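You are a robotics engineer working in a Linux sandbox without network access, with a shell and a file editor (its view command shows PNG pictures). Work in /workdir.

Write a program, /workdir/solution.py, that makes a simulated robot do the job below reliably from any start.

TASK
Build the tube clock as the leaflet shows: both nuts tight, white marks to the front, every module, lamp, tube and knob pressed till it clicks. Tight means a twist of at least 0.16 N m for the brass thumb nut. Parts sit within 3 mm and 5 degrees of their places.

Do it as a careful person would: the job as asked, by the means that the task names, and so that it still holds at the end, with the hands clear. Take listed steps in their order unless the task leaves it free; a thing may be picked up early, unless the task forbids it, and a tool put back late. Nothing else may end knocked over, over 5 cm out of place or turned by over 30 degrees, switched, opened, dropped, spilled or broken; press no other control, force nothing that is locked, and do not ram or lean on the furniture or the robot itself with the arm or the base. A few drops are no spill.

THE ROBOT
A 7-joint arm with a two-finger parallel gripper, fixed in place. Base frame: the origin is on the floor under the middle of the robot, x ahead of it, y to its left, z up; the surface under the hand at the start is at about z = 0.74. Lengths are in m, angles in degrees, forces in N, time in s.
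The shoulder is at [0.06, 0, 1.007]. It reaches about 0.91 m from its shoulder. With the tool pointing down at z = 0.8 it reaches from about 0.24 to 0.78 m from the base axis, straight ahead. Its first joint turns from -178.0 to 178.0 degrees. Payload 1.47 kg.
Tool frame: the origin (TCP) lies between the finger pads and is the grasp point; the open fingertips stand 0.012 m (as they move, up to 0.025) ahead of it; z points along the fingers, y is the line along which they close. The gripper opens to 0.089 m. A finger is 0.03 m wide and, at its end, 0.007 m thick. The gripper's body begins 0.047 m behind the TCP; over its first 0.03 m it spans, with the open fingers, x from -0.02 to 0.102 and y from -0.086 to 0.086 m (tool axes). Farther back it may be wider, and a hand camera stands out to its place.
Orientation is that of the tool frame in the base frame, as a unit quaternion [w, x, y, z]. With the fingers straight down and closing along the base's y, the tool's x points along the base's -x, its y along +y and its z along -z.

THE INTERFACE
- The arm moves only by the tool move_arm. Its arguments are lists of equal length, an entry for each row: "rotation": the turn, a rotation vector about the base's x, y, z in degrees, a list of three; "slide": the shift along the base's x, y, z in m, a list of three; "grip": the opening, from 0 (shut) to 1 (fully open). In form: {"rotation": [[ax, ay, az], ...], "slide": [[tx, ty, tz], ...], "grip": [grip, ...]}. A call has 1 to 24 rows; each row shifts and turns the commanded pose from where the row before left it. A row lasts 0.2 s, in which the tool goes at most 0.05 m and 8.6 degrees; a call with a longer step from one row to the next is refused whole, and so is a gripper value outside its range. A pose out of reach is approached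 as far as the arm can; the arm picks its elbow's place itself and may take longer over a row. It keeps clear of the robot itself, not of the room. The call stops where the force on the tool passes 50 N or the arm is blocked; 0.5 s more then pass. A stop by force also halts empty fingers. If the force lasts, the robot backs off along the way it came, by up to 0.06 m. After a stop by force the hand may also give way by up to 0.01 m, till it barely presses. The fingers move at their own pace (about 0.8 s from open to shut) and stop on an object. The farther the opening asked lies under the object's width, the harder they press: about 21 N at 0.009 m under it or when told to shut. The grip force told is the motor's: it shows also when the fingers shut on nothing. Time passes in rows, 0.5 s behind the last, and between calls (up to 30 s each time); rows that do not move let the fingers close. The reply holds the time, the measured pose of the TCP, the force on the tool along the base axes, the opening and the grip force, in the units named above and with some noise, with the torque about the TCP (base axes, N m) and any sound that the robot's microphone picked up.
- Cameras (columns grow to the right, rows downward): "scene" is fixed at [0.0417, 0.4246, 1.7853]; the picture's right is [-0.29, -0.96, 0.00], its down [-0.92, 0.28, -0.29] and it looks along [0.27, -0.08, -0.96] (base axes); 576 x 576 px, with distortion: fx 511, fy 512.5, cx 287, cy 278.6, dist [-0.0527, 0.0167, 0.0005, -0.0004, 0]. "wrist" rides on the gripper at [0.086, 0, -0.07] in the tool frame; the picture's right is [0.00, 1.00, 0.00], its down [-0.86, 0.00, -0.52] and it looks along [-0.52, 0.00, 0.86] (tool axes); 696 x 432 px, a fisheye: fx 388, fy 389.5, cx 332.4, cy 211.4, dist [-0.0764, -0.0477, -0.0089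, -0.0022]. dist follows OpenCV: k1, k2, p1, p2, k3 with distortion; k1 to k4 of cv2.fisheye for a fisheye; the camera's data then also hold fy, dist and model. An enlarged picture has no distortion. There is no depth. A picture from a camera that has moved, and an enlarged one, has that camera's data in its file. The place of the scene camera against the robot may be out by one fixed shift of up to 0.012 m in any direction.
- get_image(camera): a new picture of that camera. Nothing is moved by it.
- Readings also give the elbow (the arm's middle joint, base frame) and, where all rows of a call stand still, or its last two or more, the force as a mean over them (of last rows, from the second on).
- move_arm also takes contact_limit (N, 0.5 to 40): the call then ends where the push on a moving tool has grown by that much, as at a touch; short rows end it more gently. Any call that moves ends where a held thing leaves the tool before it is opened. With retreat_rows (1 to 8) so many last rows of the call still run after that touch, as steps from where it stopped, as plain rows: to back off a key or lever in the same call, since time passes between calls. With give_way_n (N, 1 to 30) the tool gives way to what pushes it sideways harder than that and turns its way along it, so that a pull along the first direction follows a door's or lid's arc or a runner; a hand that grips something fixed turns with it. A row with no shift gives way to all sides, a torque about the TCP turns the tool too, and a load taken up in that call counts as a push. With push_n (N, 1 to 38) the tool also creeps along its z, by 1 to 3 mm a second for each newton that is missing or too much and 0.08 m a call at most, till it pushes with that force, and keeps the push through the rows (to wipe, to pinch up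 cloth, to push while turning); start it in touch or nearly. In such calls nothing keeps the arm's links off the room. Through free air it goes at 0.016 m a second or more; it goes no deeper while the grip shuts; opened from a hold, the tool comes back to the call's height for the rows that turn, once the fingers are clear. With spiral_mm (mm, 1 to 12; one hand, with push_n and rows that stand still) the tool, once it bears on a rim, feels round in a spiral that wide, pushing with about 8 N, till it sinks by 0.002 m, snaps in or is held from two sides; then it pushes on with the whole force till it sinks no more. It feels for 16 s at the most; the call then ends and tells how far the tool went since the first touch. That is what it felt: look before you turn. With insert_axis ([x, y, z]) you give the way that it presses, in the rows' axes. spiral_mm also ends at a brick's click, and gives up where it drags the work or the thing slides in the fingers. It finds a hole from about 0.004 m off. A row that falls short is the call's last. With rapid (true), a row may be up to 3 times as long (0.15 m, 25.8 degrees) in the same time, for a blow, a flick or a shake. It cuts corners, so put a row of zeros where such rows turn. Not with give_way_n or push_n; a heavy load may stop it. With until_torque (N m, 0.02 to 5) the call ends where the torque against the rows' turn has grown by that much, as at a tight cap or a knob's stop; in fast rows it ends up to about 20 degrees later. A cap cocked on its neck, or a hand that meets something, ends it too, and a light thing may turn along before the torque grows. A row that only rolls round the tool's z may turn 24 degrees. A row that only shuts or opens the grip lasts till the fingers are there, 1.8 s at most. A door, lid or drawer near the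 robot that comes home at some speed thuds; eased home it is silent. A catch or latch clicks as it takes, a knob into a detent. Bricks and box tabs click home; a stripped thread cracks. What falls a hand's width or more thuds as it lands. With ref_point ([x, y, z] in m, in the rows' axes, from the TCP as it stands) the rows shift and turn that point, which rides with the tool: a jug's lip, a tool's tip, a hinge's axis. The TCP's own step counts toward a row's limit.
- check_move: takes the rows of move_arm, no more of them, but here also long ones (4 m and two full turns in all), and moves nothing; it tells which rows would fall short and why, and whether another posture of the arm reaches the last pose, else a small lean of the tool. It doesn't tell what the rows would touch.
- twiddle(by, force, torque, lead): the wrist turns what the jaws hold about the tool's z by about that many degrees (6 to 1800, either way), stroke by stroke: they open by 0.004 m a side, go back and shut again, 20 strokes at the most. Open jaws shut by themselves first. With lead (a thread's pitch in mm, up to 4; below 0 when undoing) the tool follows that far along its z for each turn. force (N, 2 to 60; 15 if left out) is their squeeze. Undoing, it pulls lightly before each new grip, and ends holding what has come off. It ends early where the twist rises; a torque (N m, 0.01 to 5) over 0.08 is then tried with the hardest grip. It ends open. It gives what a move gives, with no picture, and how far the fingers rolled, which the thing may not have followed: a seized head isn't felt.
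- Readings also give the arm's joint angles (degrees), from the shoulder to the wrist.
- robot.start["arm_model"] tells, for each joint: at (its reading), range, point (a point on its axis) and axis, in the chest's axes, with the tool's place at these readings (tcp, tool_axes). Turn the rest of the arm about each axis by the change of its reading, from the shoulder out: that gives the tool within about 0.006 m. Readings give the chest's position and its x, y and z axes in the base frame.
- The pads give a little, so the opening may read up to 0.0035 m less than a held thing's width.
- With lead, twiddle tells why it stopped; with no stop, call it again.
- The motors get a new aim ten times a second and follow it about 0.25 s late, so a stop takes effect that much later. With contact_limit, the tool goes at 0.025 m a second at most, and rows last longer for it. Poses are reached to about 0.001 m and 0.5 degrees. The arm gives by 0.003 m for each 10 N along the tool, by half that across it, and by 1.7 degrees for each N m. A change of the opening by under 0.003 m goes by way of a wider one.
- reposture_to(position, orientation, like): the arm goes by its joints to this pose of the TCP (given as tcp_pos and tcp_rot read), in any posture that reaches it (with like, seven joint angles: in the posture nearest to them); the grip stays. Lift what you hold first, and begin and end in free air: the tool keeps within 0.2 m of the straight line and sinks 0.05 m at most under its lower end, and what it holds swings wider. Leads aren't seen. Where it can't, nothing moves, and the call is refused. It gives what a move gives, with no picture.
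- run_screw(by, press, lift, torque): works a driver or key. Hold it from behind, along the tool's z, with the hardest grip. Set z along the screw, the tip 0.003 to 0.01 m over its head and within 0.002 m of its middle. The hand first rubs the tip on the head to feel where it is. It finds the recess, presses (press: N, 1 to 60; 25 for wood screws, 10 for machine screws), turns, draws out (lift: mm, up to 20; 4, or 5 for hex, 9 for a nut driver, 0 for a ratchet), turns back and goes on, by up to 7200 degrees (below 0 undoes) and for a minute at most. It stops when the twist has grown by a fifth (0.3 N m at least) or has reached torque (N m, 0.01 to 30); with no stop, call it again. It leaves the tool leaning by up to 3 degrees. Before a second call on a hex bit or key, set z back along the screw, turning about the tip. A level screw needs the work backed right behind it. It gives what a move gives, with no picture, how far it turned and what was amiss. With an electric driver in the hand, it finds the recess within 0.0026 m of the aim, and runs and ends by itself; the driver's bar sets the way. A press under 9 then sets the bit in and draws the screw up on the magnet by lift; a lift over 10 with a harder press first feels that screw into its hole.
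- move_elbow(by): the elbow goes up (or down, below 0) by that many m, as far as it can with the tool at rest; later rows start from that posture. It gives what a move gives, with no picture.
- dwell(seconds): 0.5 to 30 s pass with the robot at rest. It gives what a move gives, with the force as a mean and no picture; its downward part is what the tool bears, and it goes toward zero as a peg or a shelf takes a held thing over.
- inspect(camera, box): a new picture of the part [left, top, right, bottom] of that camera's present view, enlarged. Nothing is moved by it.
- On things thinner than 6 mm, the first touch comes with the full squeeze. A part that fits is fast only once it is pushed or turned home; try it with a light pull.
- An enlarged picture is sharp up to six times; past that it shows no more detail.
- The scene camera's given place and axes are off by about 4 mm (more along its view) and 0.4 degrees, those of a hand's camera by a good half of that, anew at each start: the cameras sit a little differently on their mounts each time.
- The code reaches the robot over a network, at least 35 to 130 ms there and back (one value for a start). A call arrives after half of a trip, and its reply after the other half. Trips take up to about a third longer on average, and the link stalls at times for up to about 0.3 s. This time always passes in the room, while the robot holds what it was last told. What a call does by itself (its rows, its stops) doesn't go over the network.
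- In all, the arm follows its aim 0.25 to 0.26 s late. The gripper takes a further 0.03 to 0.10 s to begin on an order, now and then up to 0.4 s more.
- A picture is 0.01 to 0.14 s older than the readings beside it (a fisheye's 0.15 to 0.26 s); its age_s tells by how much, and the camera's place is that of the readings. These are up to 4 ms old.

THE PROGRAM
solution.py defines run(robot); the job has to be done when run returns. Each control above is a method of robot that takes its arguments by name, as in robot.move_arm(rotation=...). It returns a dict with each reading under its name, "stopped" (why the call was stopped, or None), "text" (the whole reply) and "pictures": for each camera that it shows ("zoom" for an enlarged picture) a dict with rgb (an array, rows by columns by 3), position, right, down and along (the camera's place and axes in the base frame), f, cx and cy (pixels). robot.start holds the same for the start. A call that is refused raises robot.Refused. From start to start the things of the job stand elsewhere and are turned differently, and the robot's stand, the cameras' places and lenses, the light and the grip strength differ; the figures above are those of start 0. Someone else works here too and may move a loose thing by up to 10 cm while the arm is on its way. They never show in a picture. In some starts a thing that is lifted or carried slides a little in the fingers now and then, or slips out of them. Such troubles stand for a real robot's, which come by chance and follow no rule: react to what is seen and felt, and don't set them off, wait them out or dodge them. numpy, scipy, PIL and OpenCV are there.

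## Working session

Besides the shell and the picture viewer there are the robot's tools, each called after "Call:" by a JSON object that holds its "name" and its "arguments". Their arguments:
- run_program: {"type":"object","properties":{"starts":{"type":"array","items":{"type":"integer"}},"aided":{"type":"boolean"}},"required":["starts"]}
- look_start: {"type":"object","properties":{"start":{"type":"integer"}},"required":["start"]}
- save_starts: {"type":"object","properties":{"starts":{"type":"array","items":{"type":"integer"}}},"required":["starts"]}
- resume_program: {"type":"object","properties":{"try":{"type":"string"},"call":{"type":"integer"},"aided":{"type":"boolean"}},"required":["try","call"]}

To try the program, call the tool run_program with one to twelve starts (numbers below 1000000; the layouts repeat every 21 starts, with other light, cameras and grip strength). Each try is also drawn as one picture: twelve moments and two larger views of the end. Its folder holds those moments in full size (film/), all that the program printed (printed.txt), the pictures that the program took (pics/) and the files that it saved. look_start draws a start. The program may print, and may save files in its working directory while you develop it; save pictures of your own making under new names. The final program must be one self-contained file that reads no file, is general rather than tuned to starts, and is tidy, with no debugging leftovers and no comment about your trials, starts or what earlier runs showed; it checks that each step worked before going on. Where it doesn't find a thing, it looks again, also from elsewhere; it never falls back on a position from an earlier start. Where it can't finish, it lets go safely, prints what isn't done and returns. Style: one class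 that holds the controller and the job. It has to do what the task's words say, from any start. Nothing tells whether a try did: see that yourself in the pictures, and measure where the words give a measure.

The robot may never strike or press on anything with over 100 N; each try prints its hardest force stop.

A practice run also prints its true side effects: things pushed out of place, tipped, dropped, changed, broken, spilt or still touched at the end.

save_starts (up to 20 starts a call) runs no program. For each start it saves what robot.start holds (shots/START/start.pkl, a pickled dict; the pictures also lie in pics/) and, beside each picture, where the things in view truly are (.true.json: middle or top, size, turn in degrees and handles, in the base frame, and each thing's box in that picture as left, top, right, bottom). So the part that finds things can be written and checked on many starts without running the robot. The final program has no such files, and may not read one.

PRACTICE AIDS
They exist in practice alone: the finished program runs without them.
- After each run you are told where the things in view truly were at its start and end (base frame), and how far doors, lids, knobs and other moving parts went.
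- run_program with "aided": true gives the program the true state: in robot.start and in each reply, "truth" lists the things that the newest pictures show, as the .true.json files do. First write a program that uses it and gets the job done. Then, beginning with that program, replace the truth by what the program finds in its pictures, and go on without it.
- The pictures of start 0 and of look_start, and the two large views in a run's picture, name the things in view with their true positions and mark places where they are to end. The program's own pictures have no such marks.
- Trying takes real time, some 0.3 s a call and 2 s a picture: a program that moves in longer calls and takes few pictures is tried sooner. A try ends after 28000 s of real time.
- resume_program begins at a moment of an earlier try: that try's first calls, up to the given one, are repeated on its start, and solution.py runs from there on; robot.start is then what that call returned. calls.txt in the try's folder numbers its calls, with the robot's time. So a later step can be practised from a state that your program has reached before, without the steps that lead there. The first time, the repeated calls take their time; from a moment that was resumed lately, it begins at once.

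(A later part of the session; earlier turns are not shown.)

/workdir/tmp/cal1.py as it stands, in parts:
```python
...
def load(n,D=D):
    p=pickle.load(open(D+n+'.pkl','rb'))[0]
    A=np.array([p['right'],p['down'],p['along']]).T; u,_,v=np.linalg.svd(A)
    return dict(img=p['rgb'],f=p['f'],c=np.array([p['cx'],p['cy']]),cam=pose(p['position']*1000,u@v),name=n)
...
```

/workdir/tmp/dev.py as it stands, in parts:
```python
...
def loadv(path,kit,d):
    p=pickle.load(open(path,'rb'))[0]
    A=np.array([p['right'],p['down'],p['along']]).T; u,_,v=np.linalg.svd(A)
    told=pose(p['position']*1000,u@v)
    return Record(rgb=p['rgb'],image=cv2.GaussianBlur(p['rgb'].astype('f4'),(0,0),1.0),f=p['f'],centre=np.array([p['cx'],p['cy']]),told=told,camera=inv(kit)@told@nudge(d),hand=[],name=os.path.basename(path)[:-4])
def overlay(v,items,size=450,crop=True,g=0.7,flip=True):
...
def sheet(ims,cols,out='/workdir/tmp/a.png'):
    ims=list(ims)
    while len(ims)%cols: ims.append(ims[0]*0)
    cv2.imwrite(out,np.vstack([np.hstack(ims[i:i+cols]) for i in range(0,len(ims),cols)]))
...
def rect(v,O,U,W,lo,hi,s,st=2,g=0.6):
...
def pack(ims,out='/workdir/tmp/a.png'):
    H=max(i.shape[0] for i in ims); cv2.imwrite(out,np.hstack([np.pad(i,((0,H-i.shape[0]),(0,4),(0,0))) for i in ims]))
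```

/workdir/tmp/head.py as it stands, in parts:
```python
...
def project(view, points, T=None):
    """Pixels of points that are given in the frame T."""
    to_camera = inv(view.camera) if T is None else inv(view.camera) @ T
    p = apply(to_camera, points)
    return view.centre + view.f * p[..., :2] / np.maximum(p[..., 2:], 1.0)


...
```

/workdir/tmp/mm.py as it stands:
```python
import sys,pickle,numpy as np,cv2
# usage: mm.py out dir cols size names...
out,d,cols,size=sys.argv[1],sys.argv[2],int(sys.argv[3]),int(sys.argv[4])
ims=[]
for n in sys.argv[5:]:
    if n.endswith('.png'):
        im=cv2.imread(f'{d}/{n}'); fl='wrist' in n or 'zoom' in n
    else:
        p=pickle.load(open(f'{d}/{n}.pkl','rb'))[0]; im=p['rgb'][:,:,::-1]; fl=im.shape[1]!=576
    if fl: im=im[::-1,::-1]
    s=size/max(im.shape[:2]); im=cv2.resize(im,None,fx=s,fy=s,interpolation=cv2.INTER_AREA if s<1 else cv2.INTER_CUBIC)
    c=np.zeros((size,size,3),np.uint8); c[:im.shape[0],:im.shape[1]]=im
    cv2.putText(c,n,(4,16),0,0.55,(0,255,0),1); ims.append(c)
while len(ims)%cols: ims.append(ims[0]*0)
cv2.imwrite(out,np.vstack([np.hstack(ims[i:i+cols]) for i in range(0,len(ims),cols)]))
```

Call:
{"name": "run_program", "arguments": {"starts": [4,25,46], "aided": true}}

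```text
start 4: the program ran to its end; ended at 558 s after 157 calls; force stops 0; side effects: none; picture: runs/012_start4/film.png
truly, at the start (base frame, m): brass spacer middle [0.385, 0.623, 0.759], turned -48.0 degrees; brass spacer middle [0.324, 0.66, 0.759], turned -145.0 degrees; gold fascia middle [0.245, 0.415, 0.768], turned -45.0 degrees; brass thumb nut middle [0.424, 0.24, 0.76], turned -45.0 degrees; brass thumb nut middle [0.467, 0.198, 0.76], turned -45.0 degrees; digit tube middle [0.203, 0.651, 0.776], turned -82.0 degrees; digit tube middle [0.113, 0.728, 0.793], turned -10.0 degrees; digit tube middle [0.067, 0.774, 0.793], turned -95.0 degrees; digit tube middle [0.513, 0.329, 0.793], turned -25.0 degrees; digit tube middle [0.559, 0.283, 0.793], turned -115.0 degrees; digit tube middle [0.605, 0.237, 0.793], turned -45.0 degrees; colon lamp middle [0.018, 0.718, 0.787], turned -45.0 degrees; colon lamp middle [0.548, 0.187, 0.787], turned -45.0 degrees; red power module middle [0.219, 0.75, 0.768], turned -45.0 degrees; blue timer module middle [0.156, 0.813, 0.766], turned 45.0 degrees; yellow receiver module middle [0.58, 0.389, 0.767], turned -45.0 degrees
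truly, at the end (base frame, m): gold fascia middle [0.323, 0.492, 0.792], turned -45.0 degrees; brass thumb nut middle [0.431, 0.384, 0.802], turned -140.0 degrees; brass thumb nut middle [0.216, 0.599, 0.802], turned 71.0 degrees; digit tube middle [0.203, 0.654, 0.776], turned -90.0 degrees; digit tube middle [0.113, 0.728, 0.793], turned -10.0 degrees; digit tube middle [0.067, 0.774, 0.793], turned -95.0 degrees; digit tube middle [0.513, 0.329, 0.793], turned -25.0 degrees; digit tube middle [0.559, 0.283, 0.793], turned -115.0 degrees; digit tube middle [0.605, 0.237, 0.793], turned -45.0 degrees; colon lamp middle [0.018, 0.718, 0.787], turned -45.0 degrees; colon lamp middle [0.548, 0.187, 0.787], turned -45.0 degrees; red power module middle [0.219, 0.75, 0.768], turned -45.0 degrees; blue timer module middle [0.156, 0.813, 0.766], turned 45.0 degrees; yellow receiver module middle [0.58, 0.389, 0.767], turned -45.0 degrees; cream setting knob middle [0.644, 0.337, 0.761], turned -124.0 degrees; cream setting knob middle [0.672, 0.286, 0.761], turned -80.0 degrees
fingers rolled': '544.0', 'strokes': '6'}
   off [ 1.14 -0.07  0.9 ] 04, -0.01, 0.0]|width: 0.0364|grip_force: 0.0|joint angles: [50.7, 23.0, -5.0, 111.4, 2.9, 46.4, 22.4]|elbow: [0.1675, 0.1234, 1.2555]|chest position: [-0.0003, 0.0, 1.007]|chest axes: [[1.0, 0.0, 0.0], [0.0, 1.0, 0.0], [0.0, 0.0, 1.0]]|fingers rolled: 544.0|strokes: 6|stopped: the twist at the wrist rose to the torque asked for
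open t378 [152.9  -0.4  72.8] F [-0.9 -0.2 -0.9] M [-0.01  0.02 -0.01] w36.4 g0 {}
nut1 down t394 [ 309.5 -106.2   30.8] F [-0.1 -0.6  0. ] M [-0.   -0.03 -0.02] w39.6 g0 {}
shut t395 [ 309.6 -106.4   30.9] F [ 0.8 -0.1  0.7] M [-0.01 -0.04 -0.02] w24.3 g28 {}
lift t397 [ 309.3 -105.8   50.1] F [-0.1 -0.1 -0.6] M [ 0.01  0.01 -0.01] w24.3 g27 {}
nut1 hover t407 [-152.2   -0.6   91.3] F [ 0.4  1.1 -1.5] M [0.02 0.01 0.01] w24.3 g28 {}
touch t409 [-151.7   -0.4   78.4] F [ 0.9 -0.6  0.5] M [-0.01 -0.01  0.  ] w24.3 g28 {}
   off [ 0.7  -0.05  5.1 ]
twiddle t450 [-151.2   -1.    75.3] F [ 0.2 -0.2 -0.9] M [-0.01 -0.01  0.  ] w35.9 g0 {'fingers rolled': '720.0', 'strokes': '5'}
   off [ 1.26 -0.62  2.  ] 0.0, -0.3, -0.9]|mean force: [0.01, 0.08, -0.15]|ft_torque: [-0.01, 0.0, 0.0]|width: 0.0359|grip_force: 0.1|joint angles: [81.0, 36.7, -7.2, 89.5, 5.8, 53.2, 117.2]|elbow: [0.099, 0.2126, 1.2101]|chest position: [-0.0003, 0.0, 1.007]|chest axes: [[1.0, 0.0, 0.0], [0.0, 1.0, 0.0], [0.0, 0.0, 1.0]]|fingers rolled: 720.0|strokes: 5
twiddle t510 [-151.    -2.1   73.9] F [-0.5  0.2  0.3] M [-0.04  0.01 -0.01] w37.2 g0 {'fingers rolled': '960.0', 'strokes': '6'}
   off [ 1.48 -1.68  0.6 ] 0.5, 0.3]|mean force: [-0.16, -0.09, -0.54]|ft_torque: [-0.02, 0.03, -0.01]|width: 0.0372|grip_force: 0.1|joint angles: [86.5, 37.4, -13.8, 89.4, 10.0, 53.7, 175.4]|elbow: [0.0876, 0.2183, 1.208]|chest position: [-0.0003, 0.0, 1.007]|chest axes: [[1.0, 0.0, 0.0], [0.0, 1.0, 0.0], [0.0, 0.0, 1.0]]|fingers rolled: 960.0|strokes: 6
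twiddle t553 [-151.2   -0.9   72.6] F [-0.2 -0.2 -0.8] M [0.02 0.04 0.01] w36.7 g0 {'fingers rolled': '364.0', 'strokes': '5'}
   off [ 1.19 -0.55 -0.7 ] 4, 0.01, 0.01]|width: 0.0367|grip_force: 0.0|joint angles: [61.2, 38.1, 18.2, 89.6, -14.4, 53.6, 29.6]|elbow: [0.1482, 0.2017, 1.2062]|chest position: [-0.0003, 0.0, 1.007]|chest axes: [[1.0, 0.0, 0.0], [0.0, 1.0, 0.0], [0.0, 0.0, 1.0]]|fingers rolled: 364.0|strokes: 5|stopped: the twist at the wrist rose to the torque asked for
open t554 [-151.2   -0.9   72.6] F [-0.2 -0.2  0.6] M [-0.06 -0.01  0.01] w36.7 g0 {}

start 25: the program ran to its end; ended at 390 s after 158 calls; force stops 0; side effects: none; picture: runs/012_start25/film.png
truly, at the start (base frame, m): brass spacer middle [0.385, 0.623, 0.759], turned -48.0 degrees; brass spacer middle [0.324, 0.661, 0.759], turned -145.0 degrees; gold fascia middle [0.245, 0.415, 0.768], turned -45.0 degrees; brass thumb nut middle [0.424, 0.24, 0.76], turned -45.0 degrees; brass thumb nut middle [0.467, 0.198, 0.76], turned -45.0 degrees; digit tube middle [0.202, 0.651, 0.776], turned -82.0 degrees; digit tube middle [0.113, 0.728, 0.793], turned -10.0 degrees; digit tube middle [0.067, 0.774, 0.793], turned -95.0 degrees; digit tube middle [0.513, 0.329, 0.793], turned -25.0 degrees; digit tube middle [0.559, 0.283, 0.793], turned -115.0 degrees; digit tube middle [0.605, 0.237, 0.793], turned -45.0 degrees; colon lamp middle [0.018, 0.718, 0.787], turned -45.0 degrees; colon lamp middle [0.548, 0.187, 0.787], turned -45.0 degrees; red power module middle [0.219, 0.75, 0.768], turned -45.0 degrees; blue timer module middle [0.155, 0.813, 0.766], turned 45.0 degrees; yellow receiver module middle [0.58, 0.389, 0.767], turned -45.0 degrees
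truly, at the end (base frame, m): brass spacer middle [0.324, 0.661, 0.759], turned -145.0 degrees; gold fascia middle [0.322, 0.494, 0.785], turned -45.0 degrees; brass thumb nut middle [0.449, 0.25, 0.76], turned -118.0 degrees; brass thumb nut middle [0.215, 0.6, 0.802], turned 100.0 degrees; digit tube middle [0.203, 0.653, 0.776], turned -91.0 degrees; digit tube middle [0.113, 0.728, 0.793], turned -10.0 degrees; digit tube middle [0.067, 0.774, 0.793], turned -95.0 degrees; digit tube middle [0.513, 0.329, 0.793], turned -25.0 degrees; digit tube middle [0.559, 0.283, 0.793], turned -115.0 degrees; digit tube middle [0.605, 0.237, 0.793], turned -45.0 degrees; colon lamp middle [0.018, 0.718, 0.787], turned -45.0 degrees; colon lamp middle [0.548, 0.187, 0.787], turned -45.0 degrees; red power module middle [0.219, 0.75, 0.768], turned -45.0 degrees; blue timer module middle [0.155, 0.813, 0.766], turned 45.0 degrees; yellow receiver module middle [0.58, 0.389, 0.767], turned -45.0 degrees; cream setting knob middle [0.644, 0.337, 0.761], turned -124.0 degrees
'fingers rolled': '0.0', 'strokes': '0'}
   off [-0.22  1.24 -0.  ] .31]|ft_torque: [-0.03, -0.01, 0.02]|width: 0.0|grip_force: 22.8|joint angles: [43.3, 22.8, 3.1, 111.9, -1.4, 45.6, -88.4]|elbow: [0.1741, 0.1141, 1.2561]|chest position: [0.0, -0.0, 1.0071]|chest axes: [[1.0, 0.0, 0.0], [0.0, 1.0, 0.0], [0.0, 0.0, 1.0]]|fingers rolled: 0.0|strokes: 0|stopped: the jaws are shut, and hold nothing
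open t213 [150.7   0.5  72.7] F [-0.1  0.   0.4] M [0.03 0.01 0.  ] w36.2 g0 {}
nut1 down t227 [ 309.9 -105.5   30.2] F [-0.1  0.2  0.8] M [-0.02 -0.01  0.02] w39.8 g0 {}
shut t228 [ 309.9 -106.2   29.9] F [ 0.3 -2.5 -0.1] M [-0.08 -0.02  0.01] w24.1 g28 {}
lift t230 [ 310.1 -105.7   50.2] F [0.6 0.6 0. ] M [ 0.01 -0.02  0.03] w24.1 g28 {}
nut1 hover t242 [-151.9   -0.6   89.8] F [-1.  -0.1 -0.1] M [-0.01  0.   -0.01] w24.1 g28 {}
touch t244 [-152.8   -0.2   77.1] F [ 0.4 -0.1 -0.4] M [-0.04  0.02  0.02] w24.1 g28 {}
   off [-0.74  0.03  4.8 ]
twiddle t284 [-152.5   -0.7   74.8] F [-0.3 -0.3  0.2] M [-0.01  0.   -0.01] w36.6 g0 {'fingers rolled': '720.0', 'strokes': '5'}
   off [-0.39 -0.47  2.5 ] 0.4, 0.0, 0.2]|mean force: [-0.1, -0.02, -0.2]|ft_torque: [-0.01, 0.01, -0.01]|width: 0.0366|grip_force: 0.0|joint angles: [81.6, 37.1, -7.8, 88.9, 6.1, 53.8, 117.2]|elbow: [0.0972, 0.2167, 1.2102]|chest position: [0.0, -0.0, 1.0071]|chest axes: [[1.0, 0.0, 0.0], [0.0, 1.0, 0.0], [0.0, 0.0, 1.0]]|fingers rolled: 720.0|strokes: 5
twiddle t352 [-152.7   -0.3   71.1] F [ 1.  -0.1 -0.4] M [-0.   -0.01 -0.02] w36.6 g0 {'fingers rolled': '1140.0', 'strokes': '7'}
   off [-0.6  -0.11 -1.2 ] -0.8, -0.4]|mean force: [-0.02, 0.1, -0.05]|ft_torque: [-0.01, -0.01, -0.02]|width: 0.0366|grip_force: 0.0|joint angles: [84.8, 37.8, -11.6, 88.9, 8.2, 53.6, 176.4]|elbow: [0.0906, 0.2174, 1.2063]|chest position: [0.0, -0.0, 1.0071]|chest axes: [[1.0, 0.0, 0.0], [0.0, 1.0, 0.0], [0.0, 0.0, 1.0]]|fingers rolled: 1140.0|strokes: 7
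twiddle t386 [-153.    -0.3   69.3] F [-0.3  0.6  0.6] M [-0.02 -0.02  0.02] w35.0 g0 {'fingers rolled': '155.0', 'strokes': '4'}
   off [-0.95 -0.04 -3.  ] : [-0.03, 0.0, 0.02]|width: 0.035|grip_force: 0.0|joint angles: [70.0, 37.7, 7.2, 88.7, -6.1, 53.5, 88.1]|elbow: [0.1302, 0.2091, 1.209]|chest position: [0.0, -0.0, 1.0071]|chest axes: [[1.0, 0.0, 0.0], [0.0, 1.0, 0.0], [0.0, 0.0, 1.0]]|fingers rolled: 155.0|strokes: 4|stopped: the twist at the wrist rose to the torque asked for
open t387 [-153.1   -0.3   69.3] F [ 0.3 -0.4 -0.9] M [-0.01  0.03 -0.03] w35.0 g0 {}

start 46: the program ran to its end; ended at 536 s after 151 calls; force stops 0; side effects: none; picture: runs/012_start46/film.png
truly, at the start (base frame, m): brass spacer middle [0.385, 0.623, 0.759], turned -48.0 degrees; brass spacer middle [0.324, 0.661, 0.759], turned -145.0 degrees; gold fascia middle [0.245, 0.415, 0.768], turned -45.0 degrees; brass thumb nut middle [0.424, 0.24, 0.76], turned -45.0 degrees; brass thumb nut middle [0.467, 0.198, 0.76], turned -45.0 degrees; digit tube middle [0.202, 0.651, 0.776], turned -82.0 degrees; digit tube middle [0.113, 0.728, 0.793], turned -10.0 degrees; digit tube middle [0.067, 0.774, 0.793], turned -95.0 degrees; digit tube middle [0.513, 0.329, 0.793], turned -25.0 degrees; digit tube middle [0.559, 0.283, 0.793], turned -115.0 degrees; digit tube middle [0.605, 0.237, 0.793], turned -45.0 degrees; colon lamp middle [0.018, 0.718, 0.787], turned -45.0 degrees; colon lamp middle [0.548, 0.187, 0.787], turned -45.0 degrees; red power module middle [0.219, 0.75, 0.768], turned -45.0 degrees; blue timer module middle [0.155, 0.813, 0.766], turned 45.0 degrees; yellow receiver module middle [0.58, 0.389, 0.767], turned -45.0 degrees
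truly, at the end (base frame, m): brass spacer middle [0.324, 0.66, 0.759], turned -145.0 degrees; gold fascia middle [0.323, 0.492, 0.791], turned -45.0 degrees; brass thumb nut middle [0.43, 0.385, 0.802], turned 72.0 degrees; brass thumb nut middle [0.215, 0.599, 0.8], turned 87.0 degrees; digit tube middle [0.203, 0.653, 0.776], turned -91.0 degrees; digit tube middle [0.113, 0.728, 0.793], turned -10.0 degrees; digit tube middle [0.067, 0.774, 0.793], turned -95.0 degrees; digit tube middle [0.513, 0.329, 0.793], turned -25.0 degrees; digit tube middle [0.559, 0.283, 0.793], turned -115.0 degrees; digit tube middle [0.605, 0.237, 0.793], turned -45.0 degrees; colon lamp middle [0.018, 0.718, 0.787], turned -45.0 degrees; colon lamp middle [0.548, 0.187, 0.787], turned -45.0 degrees; red power module middle [0.219, 0.75, 0.768], turned -45.0 degrees; blue timer module middle [0.155, 0.813, 0.766], turned 45.0 degrees; yellow receiver module middle [0.58, 0.389, 0.767], turned -45.0 degrees; clock plinth middle [0.343, 0.512, 0.776], turned -45.0 degrees
0.  ] w36.3 g0 {'fingers rolled': '311.0', 'strokes': '4'}
   off [ 0.53 -0.68 -1.9 ] .01, 0.0]|width: 0.0363|grip_force: 0.1|joint angles: [63.6, 24.3, -18.8, 111.7, 9.8, 46.2, 106.1]|elbow: [0.1503, 0.1395, 1.2563]|chest position: [0.0002, -0.0001, 1.0069]|chest axes: [[1.0, 0.0, 0.0], [0.0, 1.0, 0.0], [0.0, 0.0, 1.0]]|fingers rolled: 311.0|strokes: 4|stopped: the twist at the wrist rose to the torque asked for
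open t326 [152.5  -1.1  70.1] F [0.1 0.3 0.5] M [ 0.02 -0.02  0.  ] w36.3 g0 {}
nut1 down t342 [ 309.5 -106.8   29.9] F [-1.   0.3  0.2] M [ 0.02 -0.01 -0.02] w40.4 g0 {}
shut t344 [ 309.6 -106.8   30. ] F [ 1.3 -0.9  0. ] M [ 0.01 -0.01  0.  ] w23.8 g28 {}
lift t345 [ 309.3 -106.8   50. ] F [-0.2  0.5 -0.4] M [-0.02  0.02  0.04] w23.8 g28 {}
nut1 hover t354 [-152.3   -0.7   89.9] F [ 0.2  0.2 -0.3] M [0.   0.01 0.  ] w23.8 g28 {}
touch t356 [-152.2   -0.    76.8] F [0.  0.7 0.4] M [0.   0.03 0.  ] w23.8 g28 {}
   off [0.16 0.73 4.4 ]
twiddle t395 [-152.7   -0.3   75.4] F [1.  0.8 1.2] M [-0.   -0.01  0.  ] w35.2 g0 {'fingers rolled': '720.0', 'strokes': '5'}
   off [-0.33  0.52  3.  ] -0.1, 1.2]|mean force: [0.13, -0.1, -0.18]|ft_torque: [-0.01, -0.01, 0.0]|width: 0.0352|grip_force: 0.1|joint angles: [81.3, 37.4, -7.4, 88.3, 5.7, 54.4, 117.0]|elbow: [0.1001, 0.2156, 1.208]|chest position: [0.0002, -0.0001, 1.0069]|chest axes: [[1.0, 0.0, 0.0], [0.0, 1.0, 0.0], [0.0, 0.0, 1.0]]|fingers rolled: 720.0|strokes: 5
twiddle t455 [-152.3    0.    71.3] F [ 0.1 -0.3  0.5] M [0.   0.   0.02] w36.7 g0 {'fingers rolled': '960.0', 'strokes': '6'}
   off [ 0.09  0.8  -1.1 ] -0.3, 0.5]|mean force: [-0.1, -0.16, -0.11]|ft_torque: [0.0, 0.0, 0.02]|width: 0.0367|grip_force: 0.0|joint angles: [85.0, 38.0, -12.0, 88.7, 8.6, 53.7, 175.9]|elbow: [0.0898, 0.2201, 1.2061]|chest position: [0.0002, -0.0001, 1.0069]|chest axes: [[1.0, 0.0, 0.0], [0.0, 1.0, 0.0], [0.0, 0.0, 1.0]]|fingers rolled: 960.0|strokes: 6
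twiddle t523 [-152.    -1.    68.8] F [ 1.1 -0.1 -0.4] M [0.   0.04 0.  ] w35.8 g0 {'fingers rolled': '1080.0', 'strokes': '7'}
   off [ 0.37 -0.19 -3.6 ] 0.8, -0.4]|mean force: [0.2, -0.03, -0.2]|ft_torque: [0.03, 0.03, 0.0]|width: 0.0358|grip_force: 0.1|joint angles: [86.2, 38.5, -13.6, 88.4, 9.9, 54.3, 175.3]|elbow: [0.0877, 0.2188, 1.2022]|chest position: [0.0002, -0.0001, 1.0069]|chest axes: [[1.0, 0.0, 0.0], [0.0, 1.0, 0.0], [0.0, 0.0, 1.0]]|fingers rolled: 1080.0|strokes: 7
open t524 [-152.    -0.9   68.9] F [ 0.1  0.2 -0.5] M [ 0.01  0.01 -0.02] w35.8 g0 {}
```

```bash
cd /workdir; for s in 4 25 46; do echo == $s; grep -v '^lift' runs/012_start$s/printed.txt | sed -e '/nut1 down/,$d' -e 's/\(off \[[^]]*\]\).*/\1/' -e 's/  */ /g' -e 's/M \[[^]]*\]//' -e 's/{}//' | cut -c1-330 | grep -v '^open\| down t\|hover t'; done
```

```text
== 4
[323.19 492.99 751.7 ] [ 0. 0. -44.95] [0.71 2.24 2. 0.1 0.02 0.25] 0.10368209461061643
spacer [-48.23 135.86 0. ] 0.8380783959395048
shut t69 [-47.5 136. 28.8] F [-0.2 -0.8 0.2]  w13.4 g28 
touch t83 [155.1 -0.3 76.7] F [-0.5 -0.2 0.5]  w13.4 g28 
 off [ 2.32 -0.5 23.5 ]
spiral t89 [152. -0.5 52.3] F [0.2 0.4 0. ]  w13.4 g27 {'the tool went since the first touch': '[-0.0029, 0.0012, -0.0242]', 'stopped in row 3': 'it sank and bears again, or is held from two sides; the commanded pose is now the measured one'}
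 off [-0.72 -0.71 -0.9 ]
spacer [-117.9 119.37 0. ] 0.7572098832182402
shut t121 [-118.2 120.1 29.2] F [-0.5 -0.5 0.1]  w13.6 g28 
touch t135 [-152.5 0.3 75.4] F [0.4 0.8 0.5]  w13.6 g28 
 off [-0.22 -0.39 21.8 ]
spiral t144 [-150.3 -1.3 52.7] F [-0.6 -0.4 0.6]  w13.6 g27 {'the tool went since the first touch': '[0.0004, -0.0032, -0.0004]', 'stopped in row 3': 'it sank and bears again, or is held from two sides; the commanded pose is now the measured one'}
 off [ 1.97 -2.02 -0.9 ]
fascia [ -0.23 -109.81 14.24] [ 0. 0. -0.15] 0.6007808010777742
shut t176 [ -0.4 -109. 32.5] F [-1.2 -2. 0.6]  w43.9 g28 
touch t190 [-0.1 0.8 66.2] F [-0.1 0.3 -0.6]  w43.9 g28 
 off [0.07 0. 9.54]
spiral t194 [ 1.6 -0.8 56.6] F [-0.1 -0.4 0.1]  w43.9 g28 {'the tool went since the first touch': '[-0.0001, -0.0029, -0.0052]', 'stopped in row 3': 'it sank and bears again, or is held from two sides; the commanded pose is now the measured one'}
 off [ 1.77 -1.55 -0.06]
shut t212 [ 249.7 -106.3 29.5] F [-0.1 -1.4 0. ]  w23.9 g28 
touch t221 [151.4 -0.2 76.9] F [ 0.4 -0.2 -4. ]  w23.9 g28 
 off [-0.34 0.15 5. ]
twiddle t263 [152. -0.2 76.2] F [ 0.6 -0.2 0.4]  w36.6 g0 {'fingers rolled': '720.0', 'strokes': '5'}
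 off [0.22 0.15 4.3 ]
twiddle t325 [153.1 -0.6 74.2] F [0. 0. 1.3]  w36.6 g0 {'fingers rolled': '1000.0', 'strokes': '7'}
 off [ 1.35 -0.28 2.3 ]
twiddle t378 [152.9 -0.4 72.8] F [-0.6 0.1 -1.2]  w36.4 g0 {'fingers rolled': '544.0', 'strokes': '6'}
 off [ 1.14 -0.07 0.9 ]
== 25
[323.31 492.39 751.72] [ 0. 0. -44.89] [ 2.17 -0.69 0.1 -0.2 -0.04 -0.11] 0.10799624937091439
spacer [-48.21 136.24 0. ] 0.7532610800865593
shut t58 [-48.8 136.3 29.5] F [-0.4 -0.4 -0.6]  w13.8 g28 
touch t72 [152.7 0.4 77.6] F [-0.4 -0.6 0. ]  w13.8 g28 
 off [ 1.34 0.38 23.7 ]
spiral t77 [151.6 -0.1 53.2] F [-0.6 0.4 0. ]  w13.2 g28 {'the tool went since the first touch': '[-0.0011, 0.0002, -0.0237]', 'stopped in row 3': 'it sank and bears again, or is held from two sides; the commanded pose is now the measured one'}
 off [ 0.21 -0.19 -0.7 ]
spacer [-117.98 119.22 0. ] 0.8223903389981568
shut t110 [-117.8 118.5 39.8] F [ 0.7 -0.4 0.5]  w0.1 g22 
touch t125 [-152.5 -0.1 72.7] F [-0.2 -0.5 0. ]  w0.1 g23 
 off [-0.71 0.63 8.5 ]
fascia [ -0.4 -110.25 14.6 ] [ 0. 0. -0.12] 0.5872632362532305
shut t159 [ -0. -110. 32.4] F [-0.4 -0.8 0.1]  w44.0 g28 
touch t172 [-0.2 0.1 53.9] F [-0.3 -0.4 -2.2]  w44.0 g28 
 off [-0.55 -0.16 -2.3 ]
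shut t190 [ 248.8 -106.7 30.4] F [ 0.4 0.3 -0.2]  w24.2 g28 
touch t205 [150.7 0.4 72.8] F [ 0.9 -0.2 0.7]  w0.0 g23 
 off [-0.08 1.1 -0. ]
twiddle t207 [150.6 0.6 72.8] F [-0.2 -0.4 0.5]  w0.0 g23 {'fingers rolled': '0.0', 'strokes': '0'}
 off [-0.22 1.24 -0. ]
twiddle t209 [150.6 0.6 72.8] F [-0.1 0.8 -0.2]  w0.0 g23 {'fingers rolled': '0.0', 'strokes': '0'}
 off [-0.22 1.24 -0. ]
twiddle t211 [150.6 0.6 72.8] F [-0.3 0.1 0.5]  w0.0 g23 {'fingers rolled': '0.0', 'strokes': '0'}
 off [-0.22 1.24 -0. ]
== 46
[323.47 492.28 751.11] [ 0. 0. -44.9] [-1.45 0.07 -0.03 -0.13 0.31 -0.19] 0.13733204418396494
spacer [-48.99 136.07 0. ] 0.6301483689177857
shut t61 [-49. 136.5 29.7] F [ 0.1 -0.1 0.7]  w13.1 g28 
touch t70 [153.9 1.3 77.5] F [ 0.3 -0.7 -0.6]  w13.1 g28 
 off [ 1.85 0.94 23.4 ]
spiral t77 [149.8 0.1 53.1] F [-0.6 -0.8 -0.3]  w13.1 g28 {'the tool went since the first touch': '[-0.0042, 0.0012, -0.0242]', 'stopped in row 3': 'it sank and bears again, or is held from two sides; the commanded pose is now the measured one'}
 off [-2.18 -0.25 -1. ]
spacer [-118.02 119.14 0. ] 0.779547489325758
shut t108 [-118.4 118.8 40.2] F [ 0.5 0.8 -0.5]  w0.0 g23 
touch t120 [-152.5 -0.3 73.5] F [-0.4 0.2 0.3]  w0.0 g23 
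 off [-0.17 -0.02 8.9 ]
fascia [ -0.4 -109.75 13.74] [ 0. 0. -0.18] 0.5433315432748648
shut t152 [ -0.5 -110.3 33. ] F [ 0.5 -0.1 -0.2]  w44.0 g28 
touch t162 [-0.2 0.5 54.5] F [ 0.8 -0.4 -1. ]  w44.0 g27 
 off [-0.13 1.05 -3.16]
shut t178 [ 249.9 -106.4 29.6] F [-0.6 -1.6 0.6]  w23.8 g28 
touch t191 [151.8 -0.4 77. ] F [-0.1 0.6 0.1]  w23.8 g28 
 off [-0.1 -0.05 5. ]
twiddle t231 [151.2 -0.8 74.8] F [-0.7 0.6 0.2]  w35.6 g0 {'fingers rolled': '720.0', 'strokes': '5'}
 off [-0.74 -0.4 2.8 ]
twiddle t292 [151.6 -1.4 71.5] F [-0.1 -0.1 0.1]  w36.9 g0 {'fingers rolled': '1000.0', 'strokes': '7'}
 off [-0.32 -0.96 -0.5 ]
twiddle t325 [152.5 -1.1 70.1] F [ 0.4 -0.4 0. ]  w36.3 g0 {'fingers rolled': '311.0', 'strokes': '4'}
 off [ 0.53 -0.68 -1.9 ]
```

```bash
cd /workdir; grep -h 'spa1 down' runs/012_start*/printed.txt; grep -n 'stop' runs/012_start25/calls.txt | head -12 | cut -c1-250; grep -A3 'nut0 down' runs/012_start25/printed.txt;grep 'nut0 hover' runs/012_start25/printed.txt; python tmp/mm.py tmp/a.png runs/012_start25 4 380 spa1_pre fas_hand nut0_hand nut1_post
```

```text
spa1 down t109 [-117.8  118.4   39.8] F [ 1.3 -0.3  0.4] M [-0.01 -0.02  0.  ] w29.5 g0 {}
spa1 down t120 [-118.3  120.    28.9] F [-0.  -0.4  0.6] M [ 0.    0.01 -0.04] w29.6 g0 {}
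spa1 down t107 [-118.4  118.8   40.3] F [0.2 0.2 1.1] M [-0.06 -0.01 -0.02] w29.7 g0 {}
nut0 down t188 [ 248.8 -106.8   30.2] F [ 0.1 -0.4  0. ] M [-0.01  0.01  0.01] w39.6 g0 {}
shut t190 [ 248.8 -106.7   30.4] F [ 0.4  0.3 -0.2] M [-0.01 -0.01 -0.01] w24.2 g28 {}
lift t191 [ 249.7 -105.3   50.4] F [-0.7  0.4 -0.2] M [-0.   -0.04  0.02] w24.2 g28 {}
nut0 hover t203 [150.7  -1.3  90.7] F [-0.7 -0.3  0.1] M [0.02 0.02 0.01] w0.0 g23 {}
nut0 hover t203 [150.7  -1.3  90.7] F [-0.7 -0.3  0.1] M [0.02 0.02 0.01] w0.0 g23 {}
```

View /workdir/tmp/a.png

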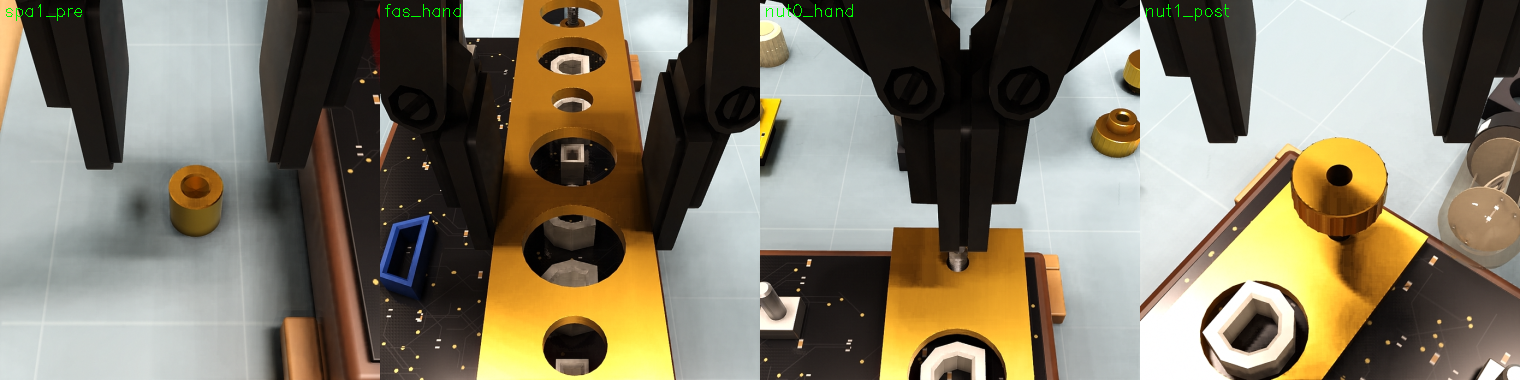

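```bash
cd /workdir; cat >> tmp/dev.py <<'E'
exec(open('/workdir/src/p2_parts.py').read())
def runv(D,names):
    kit,d=pickle.load(open(f'/workdir/runs/{D}/cal.pk','rb')); return [loadv(f'/workdir/runs/{D}/{n}.pkl',kit,d) for n in names]
E
python - <<'E'
exec(open('tmp/dev.py').read())
V=runv('011_start12',['lamp_hand','knob_post','yel_post','tube_post'])
S=runv('010_start15',[f's{k}' for k in range(16)])
C=runv('012_start25',['spa1_pre','nut1_post','c0'])
def best(S,P): return min(S,key=lambda v:np.linalg.norm(project(v,np.array([P]))[0]-348))
pack([rect(V[1],(0,0,24.4),X,Y,(130,60),(185,110),7,st=4),rect(V[1],(0,0,0),X,Y,(130,60),(185,110),7,st=4),rect(best(S,(-385,-75,0)),(0,0,12),X,Y,(-400,-80),(-350,-30),7,st=4),rect(best(S,(385,-75,0)),(0,0,12),X,Y,(350,-80),(400,-30),7,st=4)])
E
```

```text
(no output)
```

View /workdir/tmp/a.png

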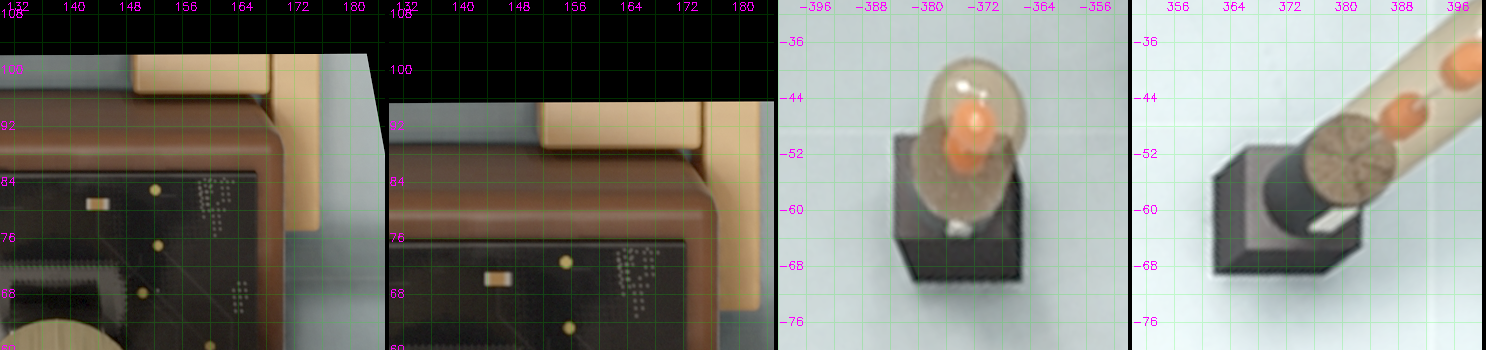

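```bash
cd /workdir; python - <<'E'
exec(open('tmp/dev.py').read())
import json
seen={}
for f in glob.glob('shots/*/pics/*.true.json'):
    for t in json.load(open(f))['things']:
        if t['tilt']<1: seen[t['name']]=(t['size'],t.get('handles'))
print(seen)
S=runv('010_start20',[f's{k}' for k in range(16)]); S1=runv('010_start1',[f's{k}' for k in range(16)]); S2=runv('010_start2',[f's{k}' for k in range(16)]);S15=runv('010_start15',[f's{k}' for k in range(16)])
def best(S,P): return min(S,key=lambda v:np.linalg.norm(project(v,np.array([P]))[0]-348))
pack([rect(best(S,(385,-75,0)),(0,0,12),X,Y,(355,-75),(395,-25),7,st=4,g=.4),rect(best(S1,(-385,130,0)),(0,0,12),X,Y,(-365,84),(-325,134),7,st=4,g=.4),rect(best(S15,(385,-75,0)),(0,0,12),X,Y,(230,-5),(275,45),7,st=4,g=.4),rect(best(S2,(130,-75,0)),(0,0,14),X,Y,(115,-145),(160,-75),5,st=4),rect(best(S,(-130,-75,0)),(0,0,0),X,Y,(-262,-125),(-222,-85),7,st=4)])
E
```

```text
{'brass spacer': ([0.014, 0.013, 0.014], None), 'gold fascia': ([0.332, 0.044, 0.004], None), 'brass thumb nut': ([0.024, 0.024, 0.016], None), 'digit tube': ([0.026, 0.026, 0.075], None), 'colon lamp': ([0.013, 0.013, 0.062], None), 'red power module': ([0.044, 0.028, 0.023], None), 'yellow receiver module': ([0.044, 0.028, 0.021], None), 'blue timer module': ([0.044, 0.028, 0.018], None), 'cream setting knob': ([0.022, 0.022, 0.017], None)}
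```

View /workdir/tmp/a.png

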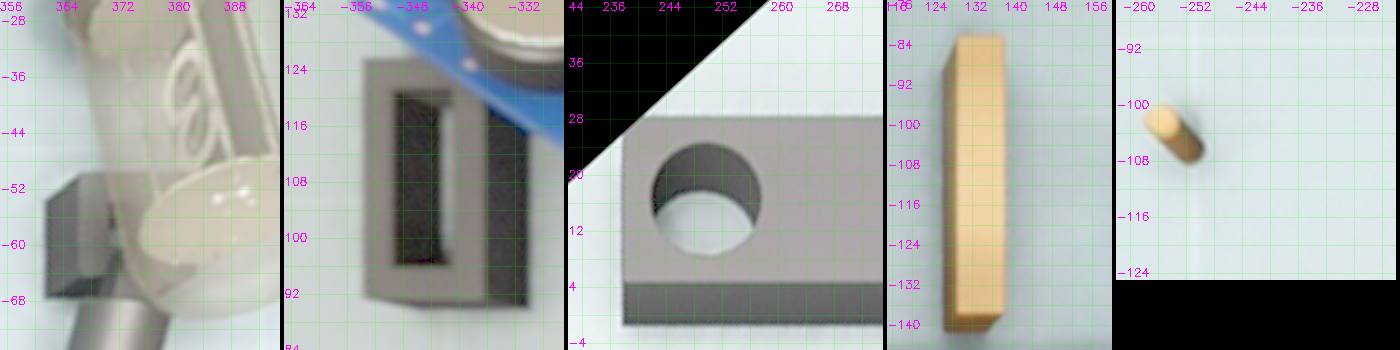

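```bash
cd /workdir; python - <<'E'
import json,glob,numpy as np,collections
acc=collections.defaultdict(list)
for i in range(41):
    T={}
    for c in ['scene','wrist']:
        for t in json.load(open(f'shots/{i}/pics/000_{c}.true.json'))['things']: T[(t['name'],tuple(t['centre']))]=t
    f=[t for t in T.values() if t['name']=='gold fascia']
    if not f or f[0]['tilt']>1: continue
    f=f[0]; a=np.radians(f['yaw']); R=np.array([[np.cos(a),np.sin(a)],[-np.sin(a),np.cos(a)]])
    for t in T.values():
        if t['tilt']>1 or 'spacer' in t['name']: continue
        p=R@(np.array(t['centre'][:2])-f['centre'][:2])*1000-(0,110)
        acc[(t['name'],round(p[0]/5)*5,round(p[1]/9)*9)].append([*p,t['centre'][2]*1000-752,(t['yaw']-f['yaw']+180)%360-180])
for k,v in sorted(acc.items()):
    if len(v)>5: print(k[0],len(v),np.mean(v,0).round(2),np.std(v,0).round(2))
E
```

```text
blue timer module 33 [-345.22  107.98   14.     89.94] [0.34 0.31 0.   0.24]
brass thumb nut 31 [ 249.97 -106.83    8.      0.  ] [0.35 0.35 0.   0.  ]
brass thumb nut 31 [ 309.85 -107.03    8.      0.  ] [0.28 0.28 0.   0.  ]
colon lamp 37 [-375.21  -56.93   35.      0.  ] [0.34 0.43 0.   0.  ]
colon lamp 38 [375.03 -56.82  35.     0.  ] [0.34 0.54 0.   0.  ]
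digit tube 37 [-380.21   18.14   41.    -50.  ] [0.36 0.55 0.   0.  ]
digit tube 33 [-315.09   18.11   41.     35.  ] [0.39 0.51 0.   0.  ]
digit tube 37 [-250.11   18.14   41.      0.  ] [0.36 0.55 0.   0.  ]
digit tube 33 [249.87  18.07  41.    20.  ] [0.34 0.42 0.   0.  ]
digit tube 35 [314.84  18.13  41.   -70.  ] [0.31 0.33 0.   0.  ]
digit tube 36 [379.89  18.12  41.     0.  ] [0.31 0.33 0.   0.  ]
gold fascia 39 [   0. -110.   16.    0.] [0. 0. 0. 0.]
red power module 35 [-2.5529e+02  1.0823e+02  1.6000e+01  6.0000e-02] [0.43 0.34 0.   0.23]
yellow receiver module 33 [254.82 108.    15.     0.  ] [0.38 0.32 0.   0.  ]
```

```bash
cd /workdir; python - <<'E'
exec(open('tmp/dev.py').read())
ims=[]
for s,N in ((1,(0,1,2,4,7)),(2,(0,1,3,4,6)),(15,(0,15,5,6,7)),(20,(0,1,12,9,8))):
    for v in runv(f'010_start{s}',[f's{k}' for k in N]): ims.append(overlay(v,[],300,crop=False,g=1))
sheet(ims,5)
E
```

```text
(no output)
```

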